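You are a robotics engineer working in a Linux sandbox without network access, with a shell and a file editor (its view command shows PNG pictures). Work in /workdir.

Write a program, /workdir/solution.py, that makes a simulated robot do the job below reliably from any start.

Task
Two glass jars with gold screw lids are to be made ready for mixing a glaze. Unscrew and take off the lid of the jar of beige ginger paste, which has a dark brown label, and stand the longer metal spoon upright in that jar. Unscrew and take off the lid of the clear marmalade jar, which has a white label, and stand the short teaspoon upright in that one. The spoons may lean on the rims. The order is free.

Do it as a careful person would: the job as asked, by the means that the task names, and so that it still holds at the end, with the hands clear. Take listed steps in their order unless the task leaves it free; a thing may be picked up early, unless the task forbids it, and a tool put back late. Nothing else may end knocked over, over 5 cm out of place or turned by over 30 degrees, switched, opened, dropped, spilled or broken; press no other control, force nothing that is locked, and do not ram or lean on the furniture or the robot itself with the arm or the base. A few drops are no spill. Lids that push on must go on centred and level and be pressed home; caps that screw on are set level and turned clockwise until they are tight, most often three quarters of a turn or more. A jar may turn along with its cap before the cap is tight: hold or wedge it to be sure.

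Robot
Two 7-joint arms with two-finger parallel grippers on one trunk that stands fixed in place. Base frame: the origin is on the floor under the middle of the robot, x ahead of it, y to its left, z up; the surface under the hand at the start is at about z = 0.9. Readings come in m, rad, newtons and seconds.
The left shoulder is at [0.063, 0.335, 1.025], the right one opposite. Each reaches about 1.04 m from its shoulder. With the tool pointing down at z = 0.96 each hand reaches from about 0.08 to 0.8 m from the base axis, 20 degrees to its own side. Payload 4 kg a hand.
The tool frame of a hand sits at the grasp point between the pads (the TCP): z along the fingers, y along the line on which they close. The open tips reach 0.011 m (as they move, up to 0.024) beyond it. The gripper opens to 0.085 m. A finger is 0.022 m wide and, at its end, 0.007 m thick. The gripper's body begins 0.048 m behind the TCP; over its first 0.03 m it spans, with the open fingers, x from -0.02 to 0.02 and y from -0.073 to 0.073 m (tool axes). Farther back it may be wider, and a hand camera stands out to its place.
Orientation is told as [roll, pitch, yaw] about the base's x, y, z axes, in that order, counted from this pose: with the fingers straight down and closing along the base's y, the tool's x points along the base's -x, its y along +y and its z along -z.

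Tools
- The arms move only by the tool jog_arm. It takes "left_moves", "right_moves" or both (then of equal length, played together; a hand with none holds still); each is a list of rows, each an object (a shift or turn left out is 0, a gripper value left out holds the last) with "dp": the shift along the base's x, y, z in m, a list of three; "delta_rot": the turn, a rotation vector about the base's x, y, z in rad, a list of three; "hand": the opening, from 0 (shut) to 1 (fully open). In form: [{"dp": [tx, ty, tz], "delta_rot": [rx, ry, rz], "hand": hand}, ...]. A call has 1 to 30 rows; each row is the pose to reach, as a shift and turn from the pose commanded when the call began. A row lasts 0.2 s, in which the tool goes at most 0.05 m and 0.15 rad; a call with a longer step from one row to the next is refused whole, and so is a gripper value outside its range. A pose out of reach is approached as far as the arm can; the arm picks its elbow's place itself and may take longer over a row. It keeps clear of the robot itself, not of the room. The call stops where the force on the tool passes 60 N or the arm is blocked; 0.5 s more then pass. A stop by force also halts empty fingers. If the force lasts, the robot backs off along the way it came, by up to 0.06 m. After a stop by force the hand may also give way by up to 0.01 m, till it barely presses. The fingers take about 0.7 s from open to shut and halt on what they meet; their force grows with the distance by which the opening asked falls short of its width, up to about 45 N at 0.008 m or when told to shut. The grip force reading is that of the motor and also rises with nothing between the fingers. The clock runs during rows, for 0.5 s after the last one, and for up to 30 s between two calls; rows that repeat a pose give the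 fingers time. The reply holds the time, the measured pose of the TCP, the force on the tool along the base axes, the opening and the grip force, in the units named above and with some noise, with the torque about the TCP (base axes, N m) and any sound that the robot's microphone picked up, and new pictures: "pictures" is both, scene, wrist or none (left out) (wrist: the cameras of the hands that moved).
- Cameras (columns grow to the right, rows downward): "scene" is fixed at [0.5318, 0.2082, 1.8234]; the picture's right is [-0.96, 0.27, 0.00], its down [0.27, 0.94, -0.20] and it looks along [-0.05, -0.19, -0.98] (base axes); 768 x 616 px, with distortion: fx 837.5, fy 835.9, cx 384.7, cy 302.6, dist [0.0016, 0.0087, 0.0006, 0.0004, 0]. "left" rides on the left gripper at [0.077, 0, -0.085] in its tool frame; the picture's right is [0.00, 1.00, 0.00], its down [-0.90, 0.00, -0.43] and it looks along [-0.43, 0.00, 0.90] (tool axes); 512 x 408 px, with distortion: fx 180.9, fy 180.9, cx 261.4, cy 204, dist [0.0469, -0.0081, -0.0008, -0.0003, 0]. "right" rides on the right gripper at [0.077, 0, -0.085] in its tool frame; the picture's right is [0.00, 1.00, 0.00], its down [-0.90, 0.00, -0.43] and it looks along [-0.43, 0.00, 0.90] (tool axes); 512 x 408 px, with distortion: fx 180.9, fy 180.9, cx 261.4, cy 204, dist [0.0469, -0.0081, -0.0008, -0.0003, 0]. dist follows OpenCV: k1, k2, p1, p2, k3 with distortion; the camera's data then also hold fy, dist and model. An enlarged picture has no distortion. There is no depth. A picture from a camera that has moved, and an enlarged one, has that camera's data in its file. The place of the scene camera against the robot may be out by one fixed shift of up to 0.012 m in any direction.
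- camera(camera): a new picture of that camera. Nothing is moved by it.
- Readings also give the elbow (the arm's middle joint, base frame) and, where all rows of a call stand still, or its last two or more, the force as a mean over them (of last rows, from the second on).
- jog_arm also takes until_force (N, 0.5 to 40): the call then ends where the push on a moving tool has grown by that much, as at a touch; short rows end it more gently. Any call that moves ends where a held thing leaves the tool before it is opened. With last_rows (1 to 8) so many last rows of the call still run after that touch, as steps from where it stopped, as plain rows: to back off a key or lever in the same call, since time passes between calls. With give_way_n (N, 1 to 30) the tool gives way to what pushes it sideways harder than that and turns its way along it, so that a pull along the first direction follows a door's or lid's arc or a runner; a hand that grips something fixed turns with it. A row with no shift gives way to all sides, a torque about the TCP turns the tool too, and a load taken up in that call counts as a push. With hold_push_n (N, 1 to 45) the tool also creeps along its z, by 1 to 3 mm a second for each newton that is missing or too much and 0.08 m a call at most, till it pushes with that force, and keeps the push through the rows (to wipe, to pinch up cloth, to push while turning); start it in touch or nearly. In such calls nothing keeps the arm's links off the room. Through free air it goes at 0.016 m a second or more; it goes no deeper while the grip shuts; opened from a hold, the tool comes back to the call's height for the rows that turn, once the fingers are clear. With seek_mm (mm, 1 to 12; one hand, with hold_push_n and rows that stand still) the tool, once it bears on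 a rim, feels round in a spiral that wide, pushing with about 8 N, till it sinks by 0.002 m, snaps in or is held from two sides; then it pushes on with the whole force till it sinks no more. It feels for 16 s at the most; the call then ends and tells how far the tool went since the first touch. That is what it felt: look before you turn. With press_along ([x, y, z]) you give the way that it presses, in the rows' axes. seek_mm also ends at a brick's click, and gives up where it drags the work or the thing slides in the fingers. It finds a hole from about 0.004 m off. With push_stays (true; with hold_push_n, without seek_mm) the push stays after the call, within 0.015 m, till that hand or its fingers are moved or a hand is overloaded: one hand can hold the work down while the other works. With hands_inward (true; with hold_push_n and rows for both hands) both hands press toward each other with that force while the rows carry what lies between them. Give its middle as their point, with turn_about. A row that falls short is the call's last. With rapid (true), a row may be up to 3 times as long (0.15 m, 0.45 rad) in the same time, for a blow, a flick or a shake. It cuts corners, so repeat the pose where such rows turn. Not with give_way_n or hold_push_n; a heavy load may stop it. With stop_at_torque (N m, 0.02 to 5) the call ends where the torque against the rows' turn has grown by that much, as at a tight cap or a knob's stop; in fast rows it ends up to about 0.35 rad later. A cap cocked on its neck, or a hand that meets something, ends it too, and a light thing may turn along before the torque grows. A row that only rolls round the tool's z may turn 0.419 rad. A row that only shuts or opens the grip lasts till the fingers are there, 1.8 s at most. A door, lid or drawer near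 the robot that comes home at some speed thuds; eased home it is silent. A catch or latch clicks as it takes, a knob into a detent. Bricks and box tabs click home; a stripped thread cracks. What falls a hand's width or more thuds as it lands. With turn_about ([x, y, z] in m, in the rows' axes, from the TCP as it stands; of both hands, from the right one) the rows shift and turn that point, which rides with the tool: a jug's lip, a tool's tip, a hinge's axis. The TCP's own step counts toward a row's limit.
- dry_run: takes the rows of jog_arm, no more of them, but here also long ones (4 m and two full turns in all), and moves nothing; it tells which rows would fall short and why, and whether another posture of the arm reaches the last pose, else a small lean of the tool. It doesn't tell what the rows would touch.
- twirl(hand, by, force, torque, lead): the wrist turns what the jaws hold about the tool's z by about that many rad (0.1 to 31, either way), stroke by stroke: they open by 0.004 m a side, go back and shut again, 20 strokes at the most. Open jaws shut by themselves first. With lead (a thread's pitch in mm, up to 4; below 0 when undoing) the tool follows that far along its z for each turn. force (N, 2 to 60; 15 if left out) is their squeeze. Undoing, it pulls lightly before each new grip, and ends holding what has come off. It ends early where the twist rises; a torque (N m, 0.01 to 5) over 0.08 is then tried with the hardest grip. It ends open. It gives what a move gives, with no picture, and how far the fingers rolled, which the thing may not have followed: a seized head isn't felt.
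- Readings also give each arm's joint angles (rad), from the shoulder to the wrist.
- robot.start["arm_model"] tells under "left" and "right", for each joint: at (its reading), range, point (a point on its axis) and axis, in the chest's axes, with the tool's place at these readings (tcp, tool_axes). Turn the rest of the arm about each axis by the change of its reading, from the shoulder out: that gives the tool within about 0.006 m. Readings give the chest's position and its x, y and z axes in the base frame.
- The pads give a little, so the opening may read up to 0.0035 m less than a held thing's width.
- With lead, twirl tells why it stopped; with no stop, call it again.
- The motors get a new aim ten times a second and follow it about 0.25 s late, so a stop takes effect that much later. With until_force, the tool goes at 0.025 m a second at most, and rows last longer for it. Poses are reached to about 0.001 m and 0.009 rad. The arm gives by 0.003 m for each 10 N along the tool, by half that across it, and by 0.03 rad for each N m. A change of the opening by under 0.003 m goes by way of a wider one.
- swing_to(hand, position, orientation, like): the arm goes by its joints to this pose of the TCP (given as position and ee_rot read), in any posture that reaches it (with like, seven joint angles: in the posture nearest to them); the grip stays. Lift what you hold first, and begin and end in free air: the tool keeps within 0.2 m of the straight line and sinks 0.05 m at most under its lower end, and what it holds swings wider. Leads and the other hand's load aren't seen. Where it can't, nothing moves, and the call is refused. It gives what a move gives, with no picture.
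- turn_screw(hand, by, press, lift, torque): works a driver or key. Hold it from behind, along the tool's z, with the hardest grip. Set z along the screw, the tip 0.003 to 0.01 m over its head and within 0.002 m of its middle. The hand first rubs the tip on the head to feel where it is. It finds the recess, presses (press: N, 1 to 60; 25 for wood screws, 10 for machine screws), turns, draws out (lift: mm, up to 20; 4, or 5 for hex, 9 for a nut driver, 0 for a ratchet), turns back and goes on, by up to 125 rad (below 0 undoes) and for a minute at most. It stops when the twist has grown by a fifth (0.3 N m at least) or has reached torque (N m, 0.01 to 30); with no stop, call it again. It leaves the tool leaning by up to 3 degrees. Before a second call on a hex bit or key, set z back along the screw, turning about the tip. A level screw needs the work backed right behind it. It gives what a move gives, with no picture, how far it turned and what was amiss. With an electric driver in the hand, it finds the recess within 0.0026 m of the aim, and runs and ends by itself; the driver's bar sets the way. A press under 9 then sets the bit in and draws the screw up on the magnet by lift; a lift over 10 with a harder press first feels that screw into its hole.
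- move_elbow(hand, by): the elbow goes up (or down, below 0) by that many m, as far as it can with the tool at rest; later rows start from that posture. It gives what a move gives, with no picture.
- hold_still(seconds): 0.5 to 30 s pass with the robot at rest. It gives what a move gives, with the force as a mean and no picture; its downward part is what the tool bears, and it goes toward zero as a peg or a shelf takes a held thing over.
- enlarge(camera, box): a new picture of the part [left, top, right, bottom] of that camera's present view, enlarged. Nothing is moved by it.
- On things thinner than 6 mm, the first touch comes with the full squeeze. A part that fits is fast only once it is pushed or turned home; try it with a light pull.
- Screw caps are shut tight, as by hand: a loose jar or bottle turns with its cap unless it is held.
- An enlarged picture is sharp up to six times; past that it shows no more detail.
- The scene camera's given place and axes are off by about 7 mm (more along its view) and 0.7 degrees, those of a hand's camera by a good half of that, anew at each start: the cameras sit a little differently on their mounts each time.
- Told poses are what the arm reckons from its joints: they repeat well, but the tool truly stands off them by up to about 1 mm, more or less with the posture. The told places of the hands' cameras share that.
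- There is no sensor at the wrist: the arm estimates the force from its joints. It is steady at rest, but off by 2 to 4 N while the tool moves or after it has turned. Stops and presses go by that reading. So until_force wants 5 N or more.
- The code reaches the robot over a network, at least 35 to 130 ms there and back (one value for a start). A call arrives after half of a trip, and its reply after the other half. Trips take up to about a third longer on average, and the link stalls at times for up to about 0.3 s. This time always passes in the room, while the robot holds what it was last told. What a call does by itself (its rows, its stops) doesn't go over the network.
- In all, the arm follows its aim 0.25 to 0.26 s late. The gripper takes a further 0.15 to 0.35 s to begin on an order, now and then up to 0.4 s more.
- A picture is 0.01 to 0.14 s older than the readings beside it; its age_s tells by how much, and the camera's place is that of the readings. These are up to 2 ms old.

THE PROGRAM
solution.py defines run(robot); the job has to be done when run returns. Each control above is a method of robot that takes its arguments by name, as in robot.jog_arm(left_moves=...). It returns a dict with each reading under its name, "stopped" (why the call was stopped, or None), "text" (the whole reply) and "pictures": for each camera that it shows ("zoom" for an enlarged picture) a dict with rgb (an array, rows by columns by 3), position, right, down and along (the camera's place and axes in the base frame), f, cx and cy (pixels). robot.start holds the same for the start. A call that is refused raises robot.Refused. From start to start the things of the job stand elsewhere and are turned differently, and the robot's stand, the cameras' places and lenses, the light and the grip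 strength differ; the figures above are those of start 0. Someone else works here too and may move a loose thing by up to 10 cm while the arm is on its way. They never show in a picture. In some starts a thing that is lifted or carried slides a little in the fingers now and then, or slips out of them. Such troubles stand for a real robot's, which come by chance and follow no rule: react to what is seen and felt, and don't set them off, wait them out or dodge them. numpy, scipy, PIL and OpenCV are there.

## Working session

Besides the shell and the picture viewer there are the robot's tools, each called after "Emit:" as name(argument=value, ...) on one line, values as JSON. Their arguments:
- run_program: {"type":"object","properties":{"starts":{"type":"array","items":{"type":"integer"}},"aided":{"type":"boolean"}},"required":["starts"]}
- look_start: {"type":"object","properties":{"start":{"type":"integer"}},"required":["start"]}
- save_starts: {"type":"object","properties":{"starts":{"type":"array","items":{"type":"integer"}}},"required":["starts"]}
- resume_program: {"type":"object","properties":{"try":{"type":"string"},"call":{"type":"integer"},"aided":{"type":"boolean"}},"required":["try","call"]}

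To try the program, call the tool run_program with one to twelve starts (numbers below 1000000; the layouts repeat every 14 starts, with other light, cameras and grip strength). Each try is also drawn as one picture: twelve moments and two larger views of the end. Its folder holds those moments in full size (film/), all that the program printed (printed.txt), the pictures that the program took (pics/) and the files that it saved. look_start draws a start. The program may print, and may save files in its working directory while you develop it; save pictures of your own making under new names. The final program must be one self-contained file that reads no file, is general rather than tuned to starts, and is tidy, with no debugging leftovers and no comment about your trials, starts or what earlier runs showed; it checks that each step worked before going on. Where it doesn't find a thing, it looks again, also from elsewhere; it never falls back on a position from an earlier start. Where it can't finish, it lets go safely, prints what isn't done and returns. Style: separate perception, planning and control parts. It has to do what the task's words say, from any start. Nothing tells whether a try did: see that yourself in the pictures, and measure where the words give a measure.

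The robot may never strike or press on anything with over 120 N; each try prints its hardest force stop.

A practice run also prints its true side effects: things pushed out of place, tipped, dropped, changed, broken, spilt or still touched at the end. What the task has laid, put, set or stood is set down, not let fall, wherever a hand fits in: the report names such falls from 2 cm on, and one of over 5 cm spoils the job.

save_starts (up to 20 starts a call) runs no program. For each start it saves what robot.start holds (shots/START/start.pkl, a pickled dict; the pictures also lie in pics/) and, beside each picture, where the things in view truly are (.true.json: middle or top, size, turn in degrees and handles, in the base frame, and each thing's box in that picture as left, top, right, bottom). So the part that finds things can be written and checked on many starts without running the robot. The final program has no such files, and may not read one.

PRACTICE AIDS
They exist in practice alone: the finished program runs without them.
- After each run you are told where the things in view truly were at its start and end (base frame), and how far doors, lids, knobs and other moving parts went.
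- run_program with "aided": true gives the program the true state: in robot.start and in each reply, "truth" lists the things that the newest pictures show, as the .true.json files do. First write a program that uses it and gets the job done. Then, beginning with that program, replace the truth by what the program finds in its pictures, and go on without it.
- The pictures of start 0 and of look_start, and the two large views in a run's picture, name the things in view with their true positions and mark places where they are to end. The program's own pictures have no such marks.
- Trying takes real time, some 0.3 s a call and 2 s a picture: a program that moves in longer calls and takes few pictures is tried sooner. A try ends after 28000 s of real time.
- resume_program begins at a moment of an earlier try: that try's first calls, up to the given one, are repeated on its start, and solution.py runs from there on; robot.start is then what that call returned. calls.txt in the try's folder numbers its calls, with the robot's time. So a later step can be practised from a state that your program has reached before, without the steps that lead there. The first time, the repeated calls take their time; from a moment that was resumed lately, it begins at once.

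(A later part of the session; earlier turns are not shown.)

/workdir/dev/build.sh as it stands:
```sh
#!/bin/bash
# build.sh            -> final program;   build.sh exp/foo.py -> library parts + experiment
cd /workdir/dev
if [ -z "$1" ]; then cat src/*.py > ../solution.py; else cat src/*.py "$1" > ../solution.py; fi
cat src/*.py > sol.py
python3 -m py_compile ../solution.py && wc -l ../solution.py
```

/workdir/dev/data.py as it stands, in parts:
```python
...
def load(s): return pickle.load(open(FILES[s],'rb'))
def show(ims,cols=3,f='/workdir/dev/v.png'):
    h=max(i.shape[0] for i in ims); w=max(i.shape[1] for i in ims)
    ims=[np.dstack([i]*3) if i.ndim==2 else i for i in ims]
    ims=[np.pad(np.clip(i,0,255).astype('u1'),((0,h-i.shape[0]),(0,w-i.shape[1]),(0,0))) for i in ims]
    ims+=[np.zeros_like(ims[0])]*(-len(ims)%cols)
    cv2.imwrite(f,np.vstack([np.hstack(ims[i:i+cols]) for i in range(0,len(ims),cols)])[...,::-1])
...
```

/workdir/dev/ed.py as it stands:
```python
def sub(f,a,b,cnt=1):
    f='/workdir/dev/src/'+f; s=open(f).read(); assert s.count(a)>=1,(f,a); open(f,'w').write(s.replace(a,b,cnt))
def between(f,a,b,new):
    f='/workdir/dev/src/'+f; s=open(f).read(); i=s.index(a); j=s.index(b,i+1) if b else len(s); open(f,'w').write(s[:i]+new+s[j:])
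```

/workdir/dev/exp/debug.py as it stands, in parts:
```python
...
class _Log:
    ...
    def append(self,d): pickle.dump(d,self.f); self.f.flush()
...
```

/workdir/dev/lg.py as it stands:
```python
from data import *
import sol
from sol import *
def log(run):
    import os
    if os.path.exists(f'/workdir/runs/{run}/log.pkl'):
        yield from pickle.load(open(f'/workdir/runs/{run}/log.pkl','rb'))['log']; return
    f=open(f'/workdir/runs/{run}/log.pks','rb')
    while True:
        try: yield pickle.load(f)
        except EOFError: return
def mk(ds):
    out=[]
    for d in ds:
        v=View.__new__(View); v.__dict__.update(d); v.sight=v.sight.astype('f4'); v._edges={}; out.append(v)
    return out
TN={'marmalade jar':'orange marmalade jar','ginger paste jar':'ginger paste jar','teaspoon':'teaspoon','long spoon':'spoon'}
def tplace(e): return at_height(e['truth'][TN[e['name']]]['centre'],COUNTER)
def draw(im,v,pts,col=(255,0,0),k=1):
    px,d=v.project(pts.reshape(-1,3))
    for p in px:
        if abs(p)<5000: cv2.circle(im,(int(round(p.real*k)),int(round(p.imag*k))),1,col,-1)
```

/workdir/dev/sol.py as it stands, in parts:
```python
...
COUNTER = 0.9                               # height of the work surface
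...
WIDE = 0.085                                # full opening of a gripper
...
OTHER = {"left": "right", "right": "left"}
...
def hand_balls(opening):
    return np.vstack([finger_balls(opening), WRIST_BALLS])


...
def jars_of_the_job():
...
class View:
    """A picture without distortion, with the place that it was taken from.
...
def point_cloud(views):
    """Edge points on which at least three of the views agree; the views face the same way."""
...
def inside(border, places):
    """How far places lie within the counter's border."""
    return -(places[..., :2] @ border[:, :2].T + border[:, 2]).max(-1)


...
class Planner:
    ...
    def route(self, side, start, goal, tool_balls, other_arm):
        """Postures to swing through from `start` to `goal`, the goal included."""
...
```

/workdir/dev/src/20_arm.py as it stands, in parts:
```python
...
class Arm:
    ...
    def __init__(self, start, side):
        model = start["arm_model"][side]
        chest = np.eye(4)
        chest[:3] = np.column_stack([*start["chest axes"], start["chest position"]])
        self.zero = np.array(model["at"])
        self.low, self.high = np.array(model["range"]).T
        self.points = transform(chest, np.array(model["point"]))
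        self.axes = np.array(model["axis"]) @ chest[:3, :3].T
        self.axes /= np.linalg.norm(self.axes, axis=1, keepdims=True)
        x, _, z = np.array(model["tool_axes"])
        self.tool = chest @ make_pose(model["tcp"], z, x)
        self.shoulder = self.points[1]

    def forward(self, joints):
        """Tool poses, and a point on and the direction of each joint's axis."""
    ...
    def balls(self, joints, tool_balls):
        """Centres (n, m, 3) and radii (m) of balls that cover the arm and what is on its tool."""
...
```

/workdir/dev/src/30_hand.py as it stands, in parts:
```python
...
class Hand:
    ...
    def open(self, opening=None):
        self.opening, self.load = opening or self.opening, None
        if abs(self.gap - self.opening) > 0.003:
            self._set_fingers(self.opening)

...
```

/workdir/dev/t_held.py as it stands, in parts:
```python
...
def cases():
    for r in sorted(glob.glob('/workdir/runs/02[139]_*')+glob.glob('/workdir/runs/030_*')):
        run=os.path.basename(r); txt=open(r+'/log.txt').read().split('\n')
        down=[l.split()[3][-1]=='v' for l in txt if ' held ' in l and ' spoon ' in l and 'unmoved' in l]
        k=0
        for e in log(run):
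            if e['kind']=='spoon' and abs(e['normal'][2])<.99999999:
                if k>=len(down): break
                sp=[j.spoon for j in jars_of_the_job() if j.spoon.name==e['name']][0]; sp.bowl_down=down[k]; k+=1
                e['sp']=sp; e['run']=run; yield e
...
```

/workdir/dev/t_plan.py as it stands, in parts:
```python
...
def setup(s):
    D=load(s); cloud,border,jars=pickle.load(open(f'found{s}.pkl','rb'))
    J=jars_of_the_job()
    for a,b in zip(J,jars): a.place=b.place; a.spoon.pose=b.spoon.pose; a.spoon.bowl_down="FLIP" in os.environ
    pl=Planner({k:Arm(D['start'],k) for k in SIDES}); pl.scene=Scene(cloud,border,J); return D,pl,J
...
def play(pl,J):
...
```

```bash
cd /workdir; stat -c '%y %n' runs/039_start*/printed.txt | cut -c12-20,36-; tail -62 runs/039_start50/calls.txt | tr '\n' ';'; echo; cd runs/039_start50/pics; python3 - <<'E'
import glob,cv2,numpy as np
fs=sorted(glob.glob('*.png'),key=lambda f:int(f.split('_')[0])); z=[f for f in fs if 'zoom' in f][-16:]; print(z)
ims=[cv2.putText(cv2.resize(cv2.imread(f),(448,357)),f,(5,20),0,.7,(0,255,0),2) for f in z]
cv2.imwrite('/workdir/dev/v.png',np.vstack([np.hstack(ims[i:i+4]) for i in range(0,16,4)]))
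E
```

```text
19:55:23. runs/039_start49/printed.txt
20:37:24. runs/039_start50/printed.txt
19:57:21. runs/039_start51/printed.txt
19:59:37. runs/039_start52/printed.txt
19:58:29. runs/039_start53/printed.txt
19:55:22. runs/039_start54/printed.txt
19:53:41. runs/039_start55/printed.txt
19:52:07. runs/039_start61/printed.txt
942 1517.1 s camera;943 1518.8 s jog_arm;944 1518.9 s camera;945 1519.9 s jog_arm;946 1520.0 s camera;947 1521.4 s jog_arm;948 1521.5 s camera;949 1523.5 s swing_to;950 1525.5 s swing_to;951 1526.4 s jog_arm;952 1526.4 s camera;953 1527.6 s jog_arm;954 1527.7 s camera;955 1529.0 s jog_arm;956 1529.2 s camera;957 1530.4 s jog_arm;958 1530.5 s camera;959 1531.7 s jog_arm;960 1531.8 s camera;961 1534.6 s swing_to;962 1537.4 s swing_to;963 1569.4 s swing_to;964 1570.2 s jog_arm;965 1570.3 s enlarge;966 1571.9 s jog_arm;967 1572.0 s enlarge;968 1574.0 s swing_to;969 1574.8 s jog_arm;970 1574.9 s enlarge;971 1577.1 s jog_arm;972 1577.2 s enlarge;973 1579.8 s swing_to;974 1580.6 s jog_arm;975 1580.7 s enlarge;976 1582.9 s jog_arm;977 1583.0 s enlarge;978 1585.0 s swing_to;979 1586.5 s jog_arm;980 1586.6 s enlarge;981 1588.1 s jog_arm;982 1588.2 s enlarge;983 1589.9 s swing_to;984 1590.7 s jog_arm;985 1590.8 s enlarge;986 1592.2 s jog_arm;987 1592.3 s enlarge;988 1595.3 s swing_to;989 1600.0 s swing_to;990 1603.4 s swing_to;991 1604.2 s jog_arm;992 1605.0 s jog_arm;993 1605.1 s enlarge;994 1606.1 s jog_arm;995 1606.2 s enlarge;996 1607.0 s jog_arm;997 1607.1 s enlarge;998 1607.9 s jog_arm;999 1608.1 s enlarge;1000 1608.9 s jog_arm;1001 1609.0 s enlarge;1002 1612.4 s swing_to;1003 1615.8 s swing_to;
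['949_zoom.png', '1024_zoom.png', '1026_zoom.png', '1029_zoom.png', '1031_zoom.png', '1034_zoom.png', '1036_zoom.png', '1039_zoom.png', '1041_zoom.png', '1044_zoom.png', '1046_zoom.png', '1053_zoom.png', '1055_zoom.png', '1057_zoom.png', '1059_zoom.png', '1061_zoom.png']
```

View /workdir/runs/039_start50/film.png

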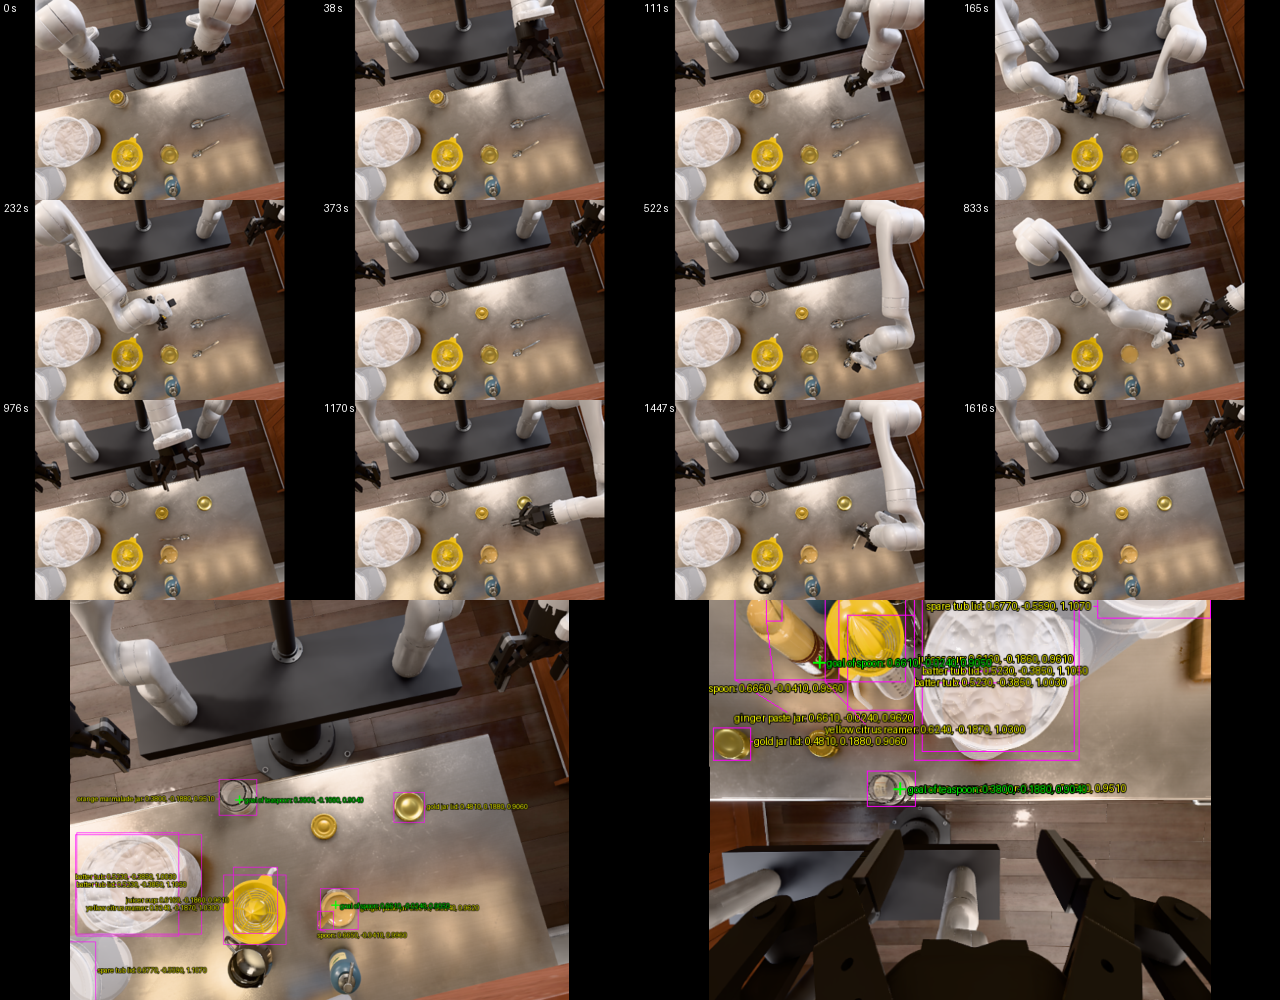

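View /workdir/dev/v.png

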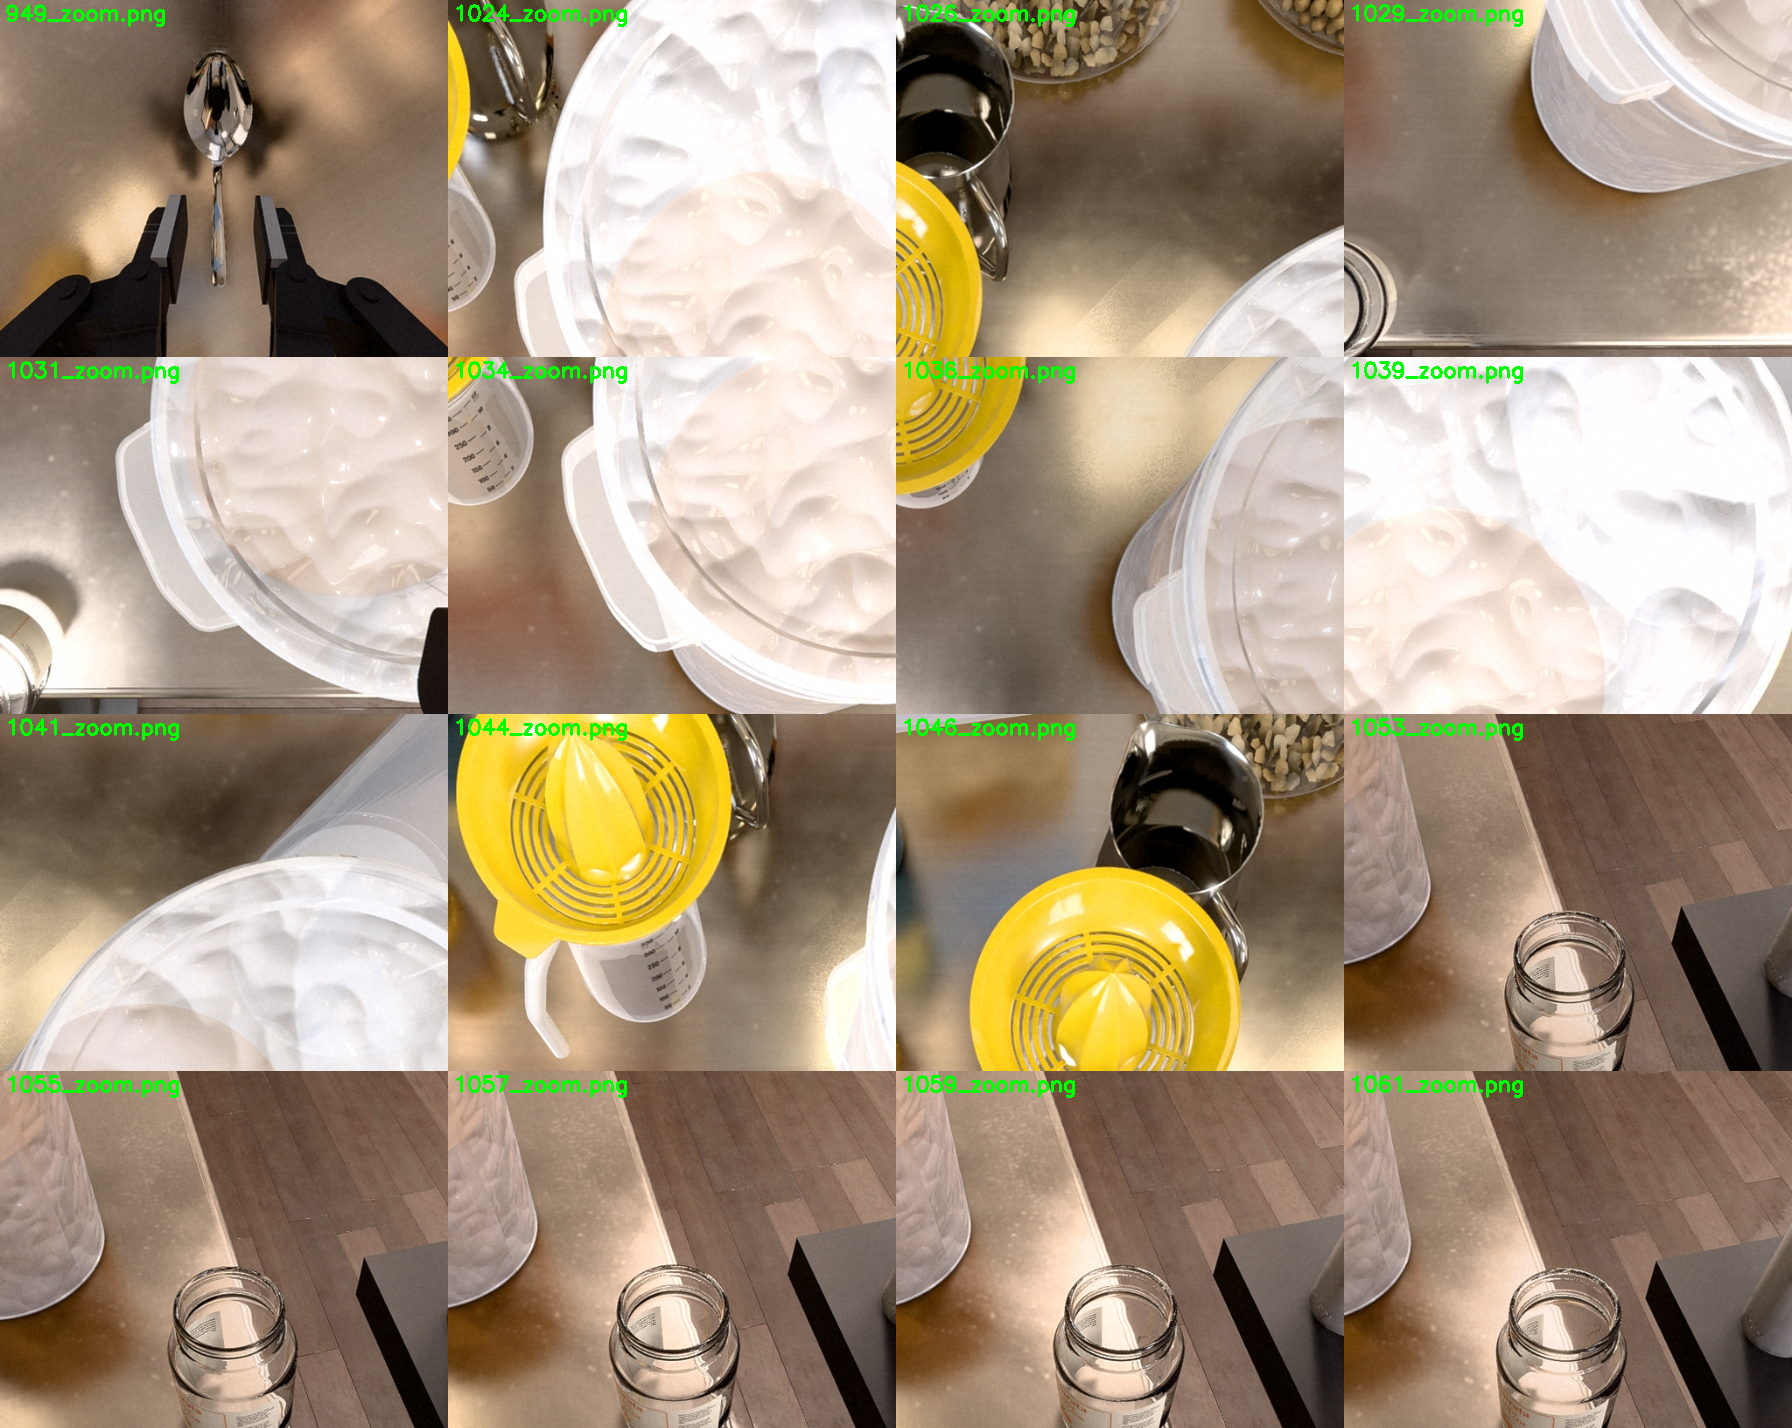

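```bash
cd /workdir/dev; cat > t_hd.py <<'E'
from lg import *
import json,os
out=[]
V=[]
for n in (1053,1055,1057,1059,1061):
    f=f'/workdir/runs/039_start50/pics/{n}_zoom'; p={k:(np.array(v) if isinstance(v,list) else v) for k,v in json.load(open(f+'.json')).items()}; p['rgb']=cv2.imread(f+'.png')[...,::-1].copy(); p.pop('dist',None); V.append(View(p,p['position']))
J={j.name:j for j in jars_of_the_job()}
def rep(tag,name,place,cloud,views):
    jar=J[name]; so=jar.spoon.length-jar.rim; rise=cloud[:,2]-COUNTER-jar.rim
    m=np.linalg.norm((cloud-place)[:,:2],axis=1)<jar.rim_radius+.6*rise
    print(tag,name[:4],np.histogram(rise[m],np.array([.25,.45,.65,.85,1.05,1.25,1.5,1.8])*so)[0],flush=True); out.append((tag,name,place,cloud[m&(rise>.25*so)],views))
rep('FALSE','marmalade jar',np.array([.38,-.188,.9]),point_cloud(V),V)
for r in sorted(glob.glob('/workdir/runs/029_*')+glob.glob('/workdir/runs/030_*')+glob.glob('/workdir/runs/023_*')):
    for e in log(os.path.basename(r)):
        if e['kind']=='handle': rep(os.path.basename(r)+str(e['result'])[0],e['name'],e['place'],e['cloud'],None)
pickle.dump([o[:4] for o in out],open('hd.pkl','wb'))
ims=[]
for v in V[:4]:
    im=v.rgb.copy(); draw(im,v,out[0][3]); ims.append(im)
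show(ims,4)
E
cat > t_rt.py <<'E'
import t_plan
from t_plan import *
N=len(hand_balls(0))
def rt(pl,side,a,b,balls,oq,ob=None):
    if len(balls)==N: return ''
    try: R=[a]+list(pl.route(side,a,b,balls,pl.arms[OTHER[side]].balls(oq[None],hand_balls(WIDE) if ob is None else ob)))
    except Setback: print('@ X'); return ''
    Q=np.vstack([np.linspace(p,q,20) for p,q in zip(R,R[1:])]); T=pl.arms[side].forward(Q)[0][:,:3,3]; i=inside(pl.scene.border,T)
    print(f'@ {len(balls)-N} n{len(R)-1} in {min(i[0],i[-1]):.2f}>{i.min():.2f} z {max(T[0,2],T[-1,2])-.9:.2f}>{T[:,2].max()-.9:.2f}',flush=True); return ''
t_plan.rt=rt
for s in map(int,sys.argv[1:]):
    D,pl,J=setup(s); play(pl,J)
E
(timeout 80 python3 t_rt.py 8 9 7 12 2>&1 | grep '^@' > rt.txt &); timeout 85 python3 t_hd.py | cut -c1-90; cat rt.txt | paste - - -
```

```text
FALSE marm [12 14 33  1  0  5 19]
023_start25T marm [236 254 620 503  15   0   0]
023_start25T ging [397 621 723 560   2   0   0]
023_start28T marm [291 212 285 258   0   0   0]
023_start28T ging [379 540 466 382   0  26   0]
023_start29T marm [141 336 360 193   0   0   0]
023_start29T ging [ 36 227 350 355 210  66   0]
023_start30T marm [332 357 334 241   0   0   0]
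023_start30T ging [ 689  695  685  706 1230    0    0]
023_start33T marm [249 266 327 265   0   0   0]
023_start33T ging [267 506 762 310   6   0   0]
023_start34T marm [326 315 243 259  79   6   0]
023_start34T ging [625 725 437 359  14  24   0]
023_start35T marm [296 476 387 387  54   0   0]
023_start35T ging [390 473 413 720   5   4   0]
029_start20T marm [165 239 302 201  72  29   0]
029_start20T ging [561 710 414 332  20  23   0]
029_start21T marm [473 435 343 247   0   6   0]
029_start21T ging [468 447 345 220   0   0   0]
029_start22T marm [120 351 281 267  33  22   0]
029_start22T ging [246 385 456 417   5   0   0]
029_start23T marm [355 385 438 517  17   0   0]
029_start23T ging [525 622 599 603  19   0   0]
029_start24T marm [238 397 375 384  39  14  14]
029_start24T ging [595 486 382 394   0   0   0]
029_start26T marm [ 65 158  85  87  15   0   0]
029_start26T ging [113 175 172 412  21   0   0]
029_start27T marm [ 83 244 308 192   0   0   0]
029_start27T ging [737 650 524 229   0   0   0]
029_start31T marm [239 319 391 330  68   0  31]
030_start31T marm [112 274 337 442   0   0  26]
030_start31T ging [ 900  958  716  986 1408    6    0]
030_start32T marm [242 365 448 496  32   0   0]
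030_start32T ging [1082  841  761  671  832   11    0]
030_start36T marm [179 433 289 351 104   7   0]
030_start36T ging [449 371 419 610   7   0   0]
030_start37T marm [273 291 422 344   1   0   0]
030_start37T ging [236 327 504   5   0   9   0]
030_start38T marm [219 180 170 302  37   0   0]
030_start38T ging [249 420 486 226   6   5   0]
030_start40T marm [ 19  39 142   0   0   0   0]
030_start40T ging [177 224 320 372   0   0   0]
```

View /workdir/dev/v.png

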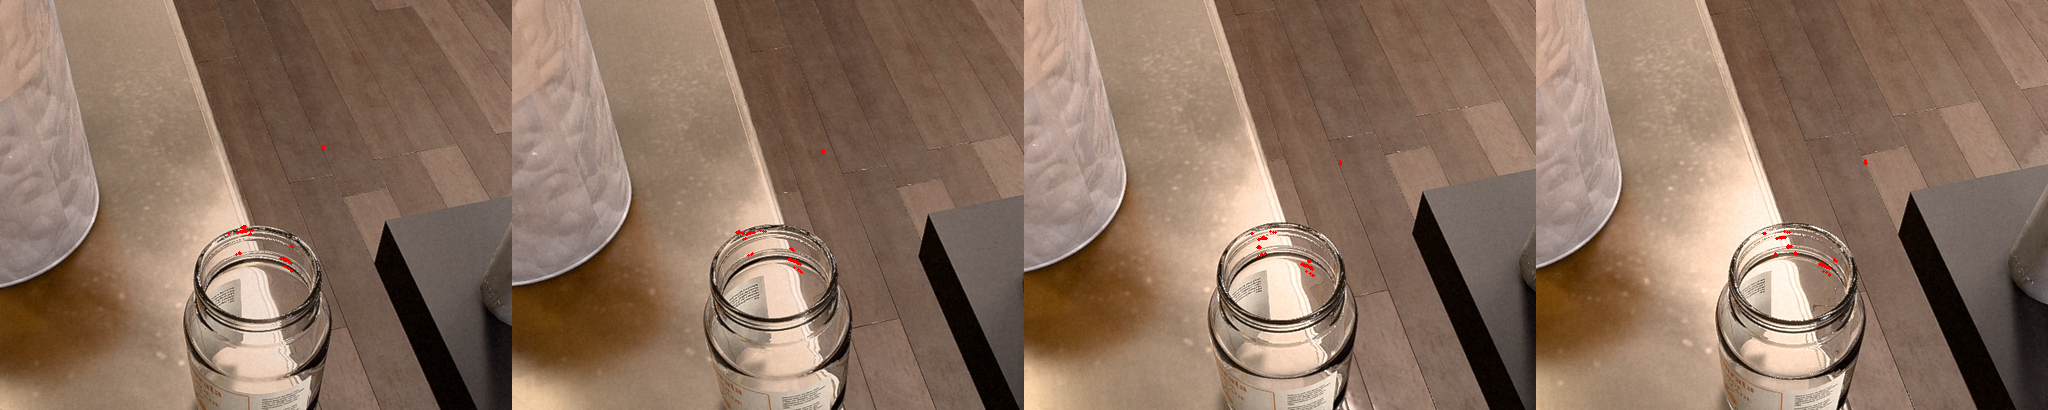

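```bash
cd /workdir/dev; grep -n "def sees_handle" -A45 src/12_search.py; cat rt.txt; ps aux | grep python | head
```

```text
103:def sees_handle(cloud, scene, jar):
104-    """Whether edge points rise from the jar's mouth as far as the handle of its spoon should."""
105-    stick_out = jar.spoon.length - jar.rim
106-    rise = cloud[:, 2] - jar.top
107-    over_mouth = np.linalg.norm((cloud - jar.place)[:, :2], axis=1) < jar.rim_radius + 0.6 * rise
108-    is_new = scene.room(cloud[:, None], 0.0, [jar.name, jar.spoon.name]) > 0.005
109-    counts = np.histogram(rise[over_mouth & is_new], np.linspace(0.25, 0.85, 4) * stick_out)[0]
110-    return bool((counts >= 8).all())
111-
112-
113-def spoon_candidates(views, border, spoon):
114-    """Poses at which this spoon may lie on the counter, likeliest first."""
115-    on_counter = inside(border, np.dstack([PLAN_X, PLAN_Y])) > 0.018
116-    layers = {z: plan_edges(views, z) * on_counter[..., None] for z in COUNTER + np.array([0.003, 0.009, 0.015])}
117-    turns = level_poses(np.array([(0, 0, turn) for turn in np.radians(np.arange(0, 360, 4))]))
118-    middle = np.array([spoon.length / 2, 0, 0])
119-    scores = np.array([scan(layers, outline)
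120-                       for outline in placed(turns, spoon.outline(spoon.length / 22) - middle)])
121-    poses = []
122-    for row, column in peaks(scores.max(0), 5, 0.04):
123-        turn = turns[scores[:, row, column].argmax()]
124-        poses.append(shifted(turn, [PLAN_X[row, column], PLAN_Y[row, column], 0] - turn[:3, :3] @ middle))
125-    return poses
126-
127-
128-def fit_spoon(views, spoon, pose, spans, normal=UP, pivot=None):
129-    """The spoon's pose near a guess, and how well it matches.
130-
131-    Within the plane that has this normal it may be shifted lengthwise, shifted crosswise,
132-    and turned about the pivot (its middle, if none is given), each by about its span."""
133-    pivot = transform(pose, spoon.point(0.5)[None])[0] if pivot is None else pivot
134-    across = np.cross(normal, pose[:3, 0])
135-    across /= np.linalg.norm(across)
136-    along = np.cross(across, normal)
137-
138-    def poses(rows):
139-        moves = np.tile(np.eye(4), (len(rows), 1, 1))
140-        moves[:, :3, :3] = Rotation.from_rotvec(rows[:, 2:] * normal).as_matrix()
141-        moves[:, :3, 3] = pivot - moves[:, :3, :3] @ pivot + rows[:, :1] * along + rows[:, 1:2] * across
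142-        return moves @ pose
143-
144-    outline = spoon.outline()
145-    best, score = fit(views, lambda rows, _: placed(poses(rows), outline), spans, 7)
146-    return poses(best[None])[0], score
147-
148-
agent    26453  0.0  0.0   7696  3248 ?        S    20:40   0:00 timeout 80 python3 t_rt.py 8 9 7 12
agent    26500  0.0  0.0   4320  2652 ?        S    20:41   0:00 grep python
```

```bash
cd /workdir/dev; python3 - <<'E'
from ed import *
sub('12_search.py','return bool((counts >= 8).all())','return bool(counts.min() >= 8 and counts.sum() >= 110)')
E
./build.sh; diff final_039.py ../solution.py; python3 -c "import ast;ast.parse(open('/workdir/solution.py').read())"; wc -l ../solution.py; cp ../solution.py final_040.py; pkill -f t_rt.py; cat rt.txt
```

```text
1858 ../solution.py
596c596
<     return bool((counts >= 8).all())
---
>     return bool(counts.min() >= 8 and counts.sum() >= 110)
1858 ../solution.py
```

Emit:
run_program(starts=[56,57,58,59,60,62])

```text
start 56: the program ran to its end; ended at 541 s after 325 calls; force stops 0; side effects: none; picture: runs/040_start56/film.png
truly, at the start (base frame, m): ginger paste jar middle [0.586, -0.057, 0.962], turned 157.0 degrees; spoon middle [0.495, 0.267, 0.909], turned -5.0 degrees; ginger jar top [0.586, -0.057, 0.905], turned 157.0 degrees; orange marmalade jar middle [0.376, -0.042, 0.951], turned 160.0 degrees; teaspoon middle [0.437, 0.046, 0.907], turned 2.0 degrees; jam jar top [0.376, -0.042, 0.904], turned 160.0 degrees; lid middle [0.376, -0.042, 0.999], turned 160.0 degrees; batter tub lid middle [0.473, -0.385, 1.105], turned -90.0 degrees; yellow citrus reamer middle [0.574, -0.187, 1.03], turned -90.0 degrees; gold jar lid middle [0.586, -0.057, 1.022], turned 157.0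 degrees; juicer cup middle [0.566, -0.187, 0.961], turned -90.0 degrees; batter tub middle [0.473, -0.385, 1.003], turned -90.0 degrees; hand soap pump middle [0.725, -0.036, 1.091], slid to -0.0 (shut 0.0, open 0.012); steel milk jug middle [0.669, -0.236, 0.947], turned -150.0 degrees
truly, at the end (base frame, m): ginger paste jar middle [0.585, -0.058, 0.962], turned 157.0 degrees; spoon middle [0.585, -0.078, 0.997], turned 86.0 degrees; ginger jar top [0.585, -0.058, 0.905], turned 157.0 degrees; orange marmalade jar middle [0.376, -0.042, 0.951], turned 160.0 degrees; teaspoon middle [0.366, -0.054, 0.973], turned 26.0 degrees; jam jar top [0.376, -0.042, 0.904], turned 160.0 degrees; batter tub lid middle [0.473, -0.385, 1.105], turned -90.0 degrees; batter tub middle [0.473, -0.385, 1.003], turned -90.0 degrees; yellow citrus reamer middle [0.574, -0.187, 1.03], turned -90.0 degrees; spare tub lid middle [0.627, -0.559, 1.107], turned -90.0 degrees; juicer cup middle [0.566, -0.187, 0.961], turned -90.0 degrees; lid middle [0.441, 0.129, 0.907], turned 85.0 degrees; spare tub middle [0.627, -0.562, 1.004], turned -90.0 degrees
truly, parts that move: hand soap pump slides from 0 (shut) to 12 (open) mm: -0 at the start, -0 to -0 on the way, -0 at the end; front lid clip turns from 0 (shut) to 110 (open) degrees: 0 at the start, 0 to 0 on the way, 0 at the end; right wall cupboard door turns from 0 (shut) to 108 (open) degrees: 0 at the start, 0 to 0 on the way, 0 at the end; left lid clip turns from 0 (shut) to 110 (open) degrees: 0 at the start, 0 to 0 on the way, 0 at the end; right lid clip turns from 0 (shut) to 110 (open) degrees: 0 at the start, 0 to 0 on the way, 0 at the end
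the marmalade jar is open
the teaspoon stands in the marmalade jar
the ginger paste jar is open
the long spoon stands in the ginger paste jar
both jars are ready

start 57: the program ran to its end; ended at 755 s after 450 calls; force stops 0; side effects: none; picture: runs/040_start57/film.png
truly, at the start (base frame, m): ginger paste jar middle [0.744, -0.103, 0.962], turned -70.0 degrees; spoon middle [0.55, 0.153, 0.909], turned 178.0 degrees; orange marmalade jar middle [0.422, -0.082, 0.951], turned 33.0 degrees; teaspoon middle [0.568, 0.024, 0.907], turned -21.0 degrees; jam jar top [0.422, -0.082, 0.904], turned 33.0 degrees; batter tub lid middle [0.523, -0.385, 1.105], turned -90.0 degrees; lid middle [0.422, -0.082, 0.999], turned 32.0 degrees; batter tub middle [0.523, -0.385, 1.003], turned -90.0 degrees; yellow citrus reamer middle [0.624, -0.187, 1.03], turned -90.0 degrees; juicer cup middle [0.616, -0.186, 0.961], turned -90.0 degrees; hand soap pump middle [0.775, -0.036, 1.091], slid to -0.0 (shut 0.0, open 0.012); steel milk jug middle [0.719, -0.236, 0.947], turned -150.0 degrees; gold jar lid middle [0.744, -0.103, 1.022], turned -70.0 degrees; spare tub lid middle [0.677, -0.559, 1.107], turned -90.0 degrees; hand soap bottle middle [0.783, -0.04, 0.986], turned -65.0 degrees
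truly, at the end (base frame, m): ginger paste jar middle [0.73, -0.091, 0.962], turned -71.0 degrees; spoon middle [0.727, -0.074, 0.997], turned -74.0 degrees; ginger jar top [0.73, -0.091, 0.905], turned -71.0 degrees; orange marmalade jar middle [0.423, -0.082, 0.951], turned 33.0 degrees; teaspoon middle [0.429, -0.096, 0.973], turned 131.0 degrees; jam jar top [0.423, -0.082, 0.904], turned 33.0 degrees; batter tub lid middle [0.523, -0.385, 1.105], turned -90.0 degrees; batter tub middle [0.523, -0.385, 1.003], turned -90.0 degrees; gold jar lid middle [0.48, 0.249, 0.906], turned -24.0 degrees; yellow citrus reamer middle [0.624, -0.187, 1.03], turned -90.0 degrees; lid middle [0.478, -0.17, 0.907], turned -12.0 degrees; spare tub lid middle [0.677, -0.559, 1.107], turned -90.0 degrees; juicer cup middle [0.616, -0.186, 0.961], turned -90.0 degrees
truly, parts that move: hand soap pump slides from 0 (shut) to 12 (open) mm: -0 at the start, -0 to -0 on the way, -0 at the end; front lid clip turns from 0 (shut) to 110 (open) degrees: 0 at the start, 0 to 0 on the way, 0 at the end; left lid clip turns from 0 (shut) to 110 (open) degrees: 0 at the start, 0 to 0 on the way, 0 at the end; back lid clip turns from 0 (shut) to 110 (open) degrees: 0 at the start, 0 to 0 on the way, 0 at the end
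the marmalade jar is open
setback: the teaspoon is not to be seen where it lay
the teaspoon stands in the marmalade jar
the ginger paste jar is open
the long spoon stands in the ginger paste jar
both jars are ready

start 58: the program ran to its end; ended at 855 s after 506 calls; force stops 0; side effects: none; picture: runs/040_start58/film.png
truly, at the start (base frame, m): ginger paste jar middle [0.744, -0.153, 0.962], turned -70.0 degrees; spoon middle [0.406, 0.197, 0.909], turned -111.0 degrees; orange marmalade jar middle [0.433, -0.218, 0.951], turned 129.0 degrees; teaspoon middle [0.536, -0.071, 0.907], turned 28.0 degrees; jam jar top [0.433, -0.218, 0.904], turned 129.0 degrees; lid middle [0.433, -0.218, 0.999], turned 129.0 degrees; batter tub lid middle [0.523, -0.435, 1.105], turned -90.0 degrees; yellow citrus reamer middle [0.624, -0.237, 1.03], turned -90.0 degrees; batter tub middle [0.523, -0.435, 1.003], turned -90.0 degrees; juicer cup middle [0.616, -0.237, 0.961], turned -90.0 degrees; gold jar lid middle [0.744, -0.153, 1.022], turned -70.0 degrees; hand soap pump middle [0.775, -0.086, 1.091], slid to -0.0 (shut 0.0, open 0.012); steel milk jug middle [0.719, -0.286, 0.947], turned -150.0 degrees
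truly, at the end (base frame, m): ginger paste jar middle [0.728, -0.148, 0.962], turned -72.0 degrees; spoon middle [0.738, -0.161, 0.996], turned 121.0 degrees; ginger jar top [0.728, -0.148, 0.905], turned -72.0 degrees; orange marmalade jar middle [0.433, -0.217, 0.951], turned 126.0 degrees; teaspoon middle [0.434, -0.202, 0.973], turned -62.0 degrees; batter tub lid middle [0.523, -0.435, 1.105], turned -90.0 degrees; batter tub middle [0.523, -0.435, 1.003], turned -90.0 degrees; yellow citrus reamer middle [0.624, -0.237, 1.03], turned -90.0 degrees; juicer cup middle [0.616, -0.237, 0.961], turned -90.0 degrees; gold jar lid middle [0.5, 0.11, 0.906], turned 113.0 degrees; spare tub lid middle [0.677, -0.609, 1.107], turned -90.0 degrees
truly, parts that move: hand soap pump slides from 0 (shut) to 12 (open) mm: -0 at the start, -0 to -0 on the way, -0 at the end; front lid clip turns from 0 (shut) to 110 (open) degrees: 0 at the start, 0 to 0 on the way, 0 at the end; left lid clip turns from 0 (shut) to 110 (open) degrees: 0 at the start, 0 to 0 on the way, 0 at the end; right lid clip turns from 0 (shut) to 110 (open) degrees: 0 at the start, 0 to 0 on the way, 0 at the end
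the marmalade jar is open
setback: the teaspoon is not to be seen where it lay
the teaspoon stands in the marmalade jar
the ginger paste jar is open
setback: the long spoon slipped out of the left hand
the long spoon stands in the ginger paste jar
both jars are ready

start 59: the program ran to its end; ended at 908 s after 548 calls; force stops 0; side effects: none; picture: runs/040_start59/film.png
truly, at the start (base frame, m): ginger paste jar middle [0.694, -0.103, 0.962], turned -70.0 degrees; spoon middle [0.712, 0.122, 0.909], turned 80.0 degrees; orange marmalade jar middle [0.329, -0.215, 0.951], turned 83.0 degrees; teaspoon middle [0.563, -0.004, 0.907], turned -16.0 degrees; jam jar top [0.329, -0.215, 0.904], turned 83.0 degrees; lid middle [0.329, -0.215, 0.999], turned 83.0 degrees; batter tub lid middle [0.473, -0.385, 1.105], turned -90.0 degrees; batter tub middle [0.473, -0.385, 1.003], turned -90.0 degrees; yellow citrus reamer middle [0.574, -0.187, 1.03], turned -90.0 degrees; juicer cup middle [0.566, -0.187, 0.961], turned -90.0 degrees; hand soap pump middle [0.725, -0.036, 1.091], slid to -0.0 (shut 0.0, open 0.012); gold jar lid middle [0.694, -0.103, 1.022], turned -70.0 degrees; hand soap bottle middle [0.733, -0.04, 0.986], turned -65.0 degrees; steel milk jug middle [0.669, -0.236, 0.947], turned -150.0 degrees; spare tub lid middle [0.627, -0.559, 1.107], turned -90.0 degrees; spare tub middle [0.627, -0.562, 1.004], turned -90.0 degrees
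truly, at the end (base frame, m): ginger paste jar middle [0.681, -0.093, 0.962], turned -18.0 degrees; spoon middle [0.689, -0.109, 0.997], turned 122.0 degrees; ginger jar top [0.681, -0.093, 0.905], turned -18.0 degrees; orange marmalade jar middle [0.33, -0.216, 0.951], turned 83.0 degrees; teaspoon middle [0.324, -0.229, 0.973], turned 57.0 degrees; jam jar top [0.33, -0.216, 0.904], turned 83.0 degrees; batter tub lid middle [0.473, -0.385, 1.105], turned -90.0 degrees; batter tub middle [0.473, -0.385, 1.003], turned -90.0 degrees; yellow citrus reamer middle [0.574, -0.187, 1.03], turned -90.0 degrees; spare tub lid middle [0.627, -0.559, 1.107], turned -90.0 degrees; gold jar lid middle [0.442, 0.17, 0.906], turned 97.0 degrees; juicer cup middle [0.566, -0.187, 0.961], turned -90.0 degrees; spare tub middle [0.627, -0.562, 1.004], turned -90.0 degrees
truly, parts that move: hand soap pump slides from 0 (shut) to 12 (open) mm: -0 at the start, -0 to -0 on the way, -0 at the end; front lid clip turns from 0 (shut) to 110 (open) degrees: 0 at the start, 0 to 0 on the way, 0 at the end; left lid clip turns from 0 (shut) to 110 (open) degrees: 0 at the start, 0 to 0 on the way, 0 at the end; right wall cupboard door turns from 0 (shut) to 108 (open) degrees: 0 at the start, 0 to 0 on the way, 0 at the end; right lid clip turns from 0 (shut) to 110 (open) degrees: 0 at the start, 0 to 0 on the way, 0 at the end; back lid clip turns from 0 (shut) to 110 (open) degrees: 0 at the start, 0 to 0 on the way, 0 at the end
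the marmalade jar is open
the teaspoon stands in the marmalade jar
setback: the right hand fell short: stopped in row 1 (right hand): the arm was blocked; the commanded pose is now the measured one
setback: the right hand fell short: stopped in row 1 (right hand): the arm was blocked; the commanded pose is now the measured one
the ginger paste jar is open
the long spoon stands in the ginger paste jar
both jars are ready

start 60: the program ran to its end; ended at 597 s after 359 calls; force stops 0; side effects: none; picture: runs/040_start60/film.png
truly, at the start (base frame, m): ginger paste jar middle [0.644, -0.153, 0.962], turned -70.0 degrees; spoon middle [0.486, 0.121, 0.909], turned 98.0 degrees; ginger jar top [0.644, -0.153, 0.905], turned -70.0 degrees; orange marmalade jar middle [0.393, -0.177, 0.951], turned -85.0 degrees; teaspoon middle [0.443, -0.071, 0.907], turned 23.0 degrees; jam jar top [0.393, -0.177, 0.904], turned -85.0 degrees; batter tub lid middle [0.423, -0.435, 1.105], turned -90.0 degrees; batter tub middle [0.423, -0.435, 1.003], turned -90.0 degrees; yellow citrus reamer middle [0.524, -0.237, 1.03], turned -90.0 degrees; lid middle [0.393, -0.177, 0.999], turned -85.0 degrees; juicer cup middle [0.516, -0.237, 0.961], turned -90.0 degrees; spare tub lid middle [0.577, -0.609, 1.107], turned -90.0 degrees; steel milk jug middle [0.619, -0.286, 0.947], turned -150.0 degrees; hand soap pump middle [0.675, -0.086, 1.091], slid to -0.0 (shut 0.0, open 0.012); gold jar lid middle [0.644, -0.153, 1.022], turned -70.0 degrees; spare tub middle [0.577, -0.612, 1.004], turned -90.0 degrees
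truly, at the end (base frame, m): ginger paste jar middle [0.63, -0.149, 0.962], turned -69.0 degrees; spoon middle [0.64, -0.164, 0.997], turned 114.0 degrees; ginger jar top [0.63, -0.149, 0.905], turned -69.0 degrees; orange marmalade jar middle [0.392, -0.177, 0.951], turned -86.0 degrees; teaspoon middle [0.397, -0.193, 0.973], turned 132.0 degrees; batter tub lid middle [0.423, -0.435, 1.105], turned -90.0 degrees; batter tub middle [0.423, -0.435, 1.003], turned -90.0 degrees; yellow citrus reamer middle [0.524, -0.237, 1.03], turned -90.0 degrees; juicer cup middle [0.516, -0.237, 0.961], turned -90.0 degrees; spare tub lid middle [0.577, -0.609, 1.107], turned -90.0 degrees; gold jar lid middle [0.381, 0.13, 0.906], turned 156.0 degrees; steel milk jug middle [0.619, -0.286, 0.947], turned -150.0 degrees; spare tub middle [0.577, -0.612, 1.004], turned -90.0 degrees; hand soap pump middle [0.675, -0.086, 1.091], slid to -0.0 (shut 0.0, open 0.012); plastic measuring beaker middle [0.791, -0.352, 1.164], turned 81.0 degrees
truly, parts that move: hand soap pump slides from 0 (shut) to 12 (open) mm: -0 at the start, -0 to -0 on the way, -0 at the end; front lid clip turns from 0 (shut) to 110 (open) degrees: 0 at the start, 0 to 0 on the way, 0 at the end; left lid clip turns from 0 (shut) to 110 (open) degrees: 0 at the start, 0 to 0 on the way, 0 at the end; right wall cupboard door turns from 0 (shut) to 108 (open) degrees: 0 at the start, 0 to 0 on the way, 0 at the end; right lid clip turns from 0 (shut) to 110 (open) degrees: 0 at the start, 0 to 0 on the way, 0 at the end
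the marmalade jar is open
the teaspoon stands in the marmalade jar
the ginger paste jar is open
the long spoon stands in the ginger paste jar
both jars are ready

start 62: the program ran to its end; ended at 564 s after 319 calls; force stops 0; side effects: none; picture: runs/040_start62/film.png
truly, at the start (base frame, m): ginger paste jar middle [0.673, 0.009, 0.962], turned 105.0 degrees; spoon middle [0.498, 0.28, 0.909], turned 113.0 degrees; ginger jar top [0.673, 0.009, 0.905], turned 105.0 degrees; orange marmalade jar middle [0.346, -0.189, 0.951], turned 30.0 degrees; teaspoon middle [0.353, -0.002, 0.907], turned 126.0 degrees; jam jar top [0.346, -0.189, 0.904], turned 30.0 degrees; lid middle [0.346, -0.189, 0.999], turned 30.0 degrees; yellow citrus reamer middle [0.574, -0.237, 1.03], turned -90.0 degrees; juicer cup middle [0.566, -0.237, 0.961], turned -90.0 degrees; batter tub lid middle [0.473, -0.435, 1.105], turned -90.0 degrees; batter tub middle [0.473, -0.435, 1.003], turned -90.0 degrees; hand soap pump middle [0.725, -0.086, 1.091], slid to -0.0 (shut 0.0, open 0.012); gold jar lid middle [0.673, 0.009, 1.022], turned 105.0 degrees; steel milk jug middle [0.669, -0.286, 0.947], turned -150.0 degrees; hand soap bottle middle [0.733, -0.09, 0.986], turned -65.0 degrees; front lid clip middle [0.788, -0.166, 1.1], turned to 0.0 degrees (shut 0.0, open 110.0)
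truly, at the end (base frame, m): ginger paste jar middle [0.673, 0.006, 0.962], turned 105.0 degrees; spoon middle [0.664, -0.01, 0.997], turned 59.0 degrees; ginger jar top [0.673, 0.006, 0.905], turned 105.0 degrees; orange marmalade jar middle [0.346, -0.189, 0.951], turned 30.0 degrees; teaspoon middle [0.36, -0.181, 0.973], turned -163.0 degrees; batter tub lid middle [0.473, -0.435, 1.105], turned -90.0 degrees; batter tub middle [0.473, -0.435, 1.003], turned -90.0 degrees; yellow citrus reamer middle [0.574, -0.237, 1.03], turned -90.0 degrees; juicer cup middle [0.566, -0.237, 0.961], turned -90.0 degrees; spare tub lid middle [0.627, -0.609, 1.107], turned -90.0 degrees
truly, parts that move: hand soap pump slides from 0 (shut) to 12 (open) mm: -0 at the start, -0 to -0 on the way, -0 at the end; front lid clip turns from 0 (shut) to 110 (open) degrees: 0 at the start, 0 to 0 on the way, 0 at the end; left lid clip turns from 0 (shut) to 110 (open) degrees: 0 at the start, 0 to 0 on the way, 0 at the end; right lid clip turns from 0 (shut) to 110 (open) degrees: 0 at the start, 0 to 0 on the way, 0 at the end
the marmalade jar is open
the teaspoon stands in the marmalade jar
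the ginger paste jar is open
the long spoon stands in the ginger paste jar
both jars are ready
```

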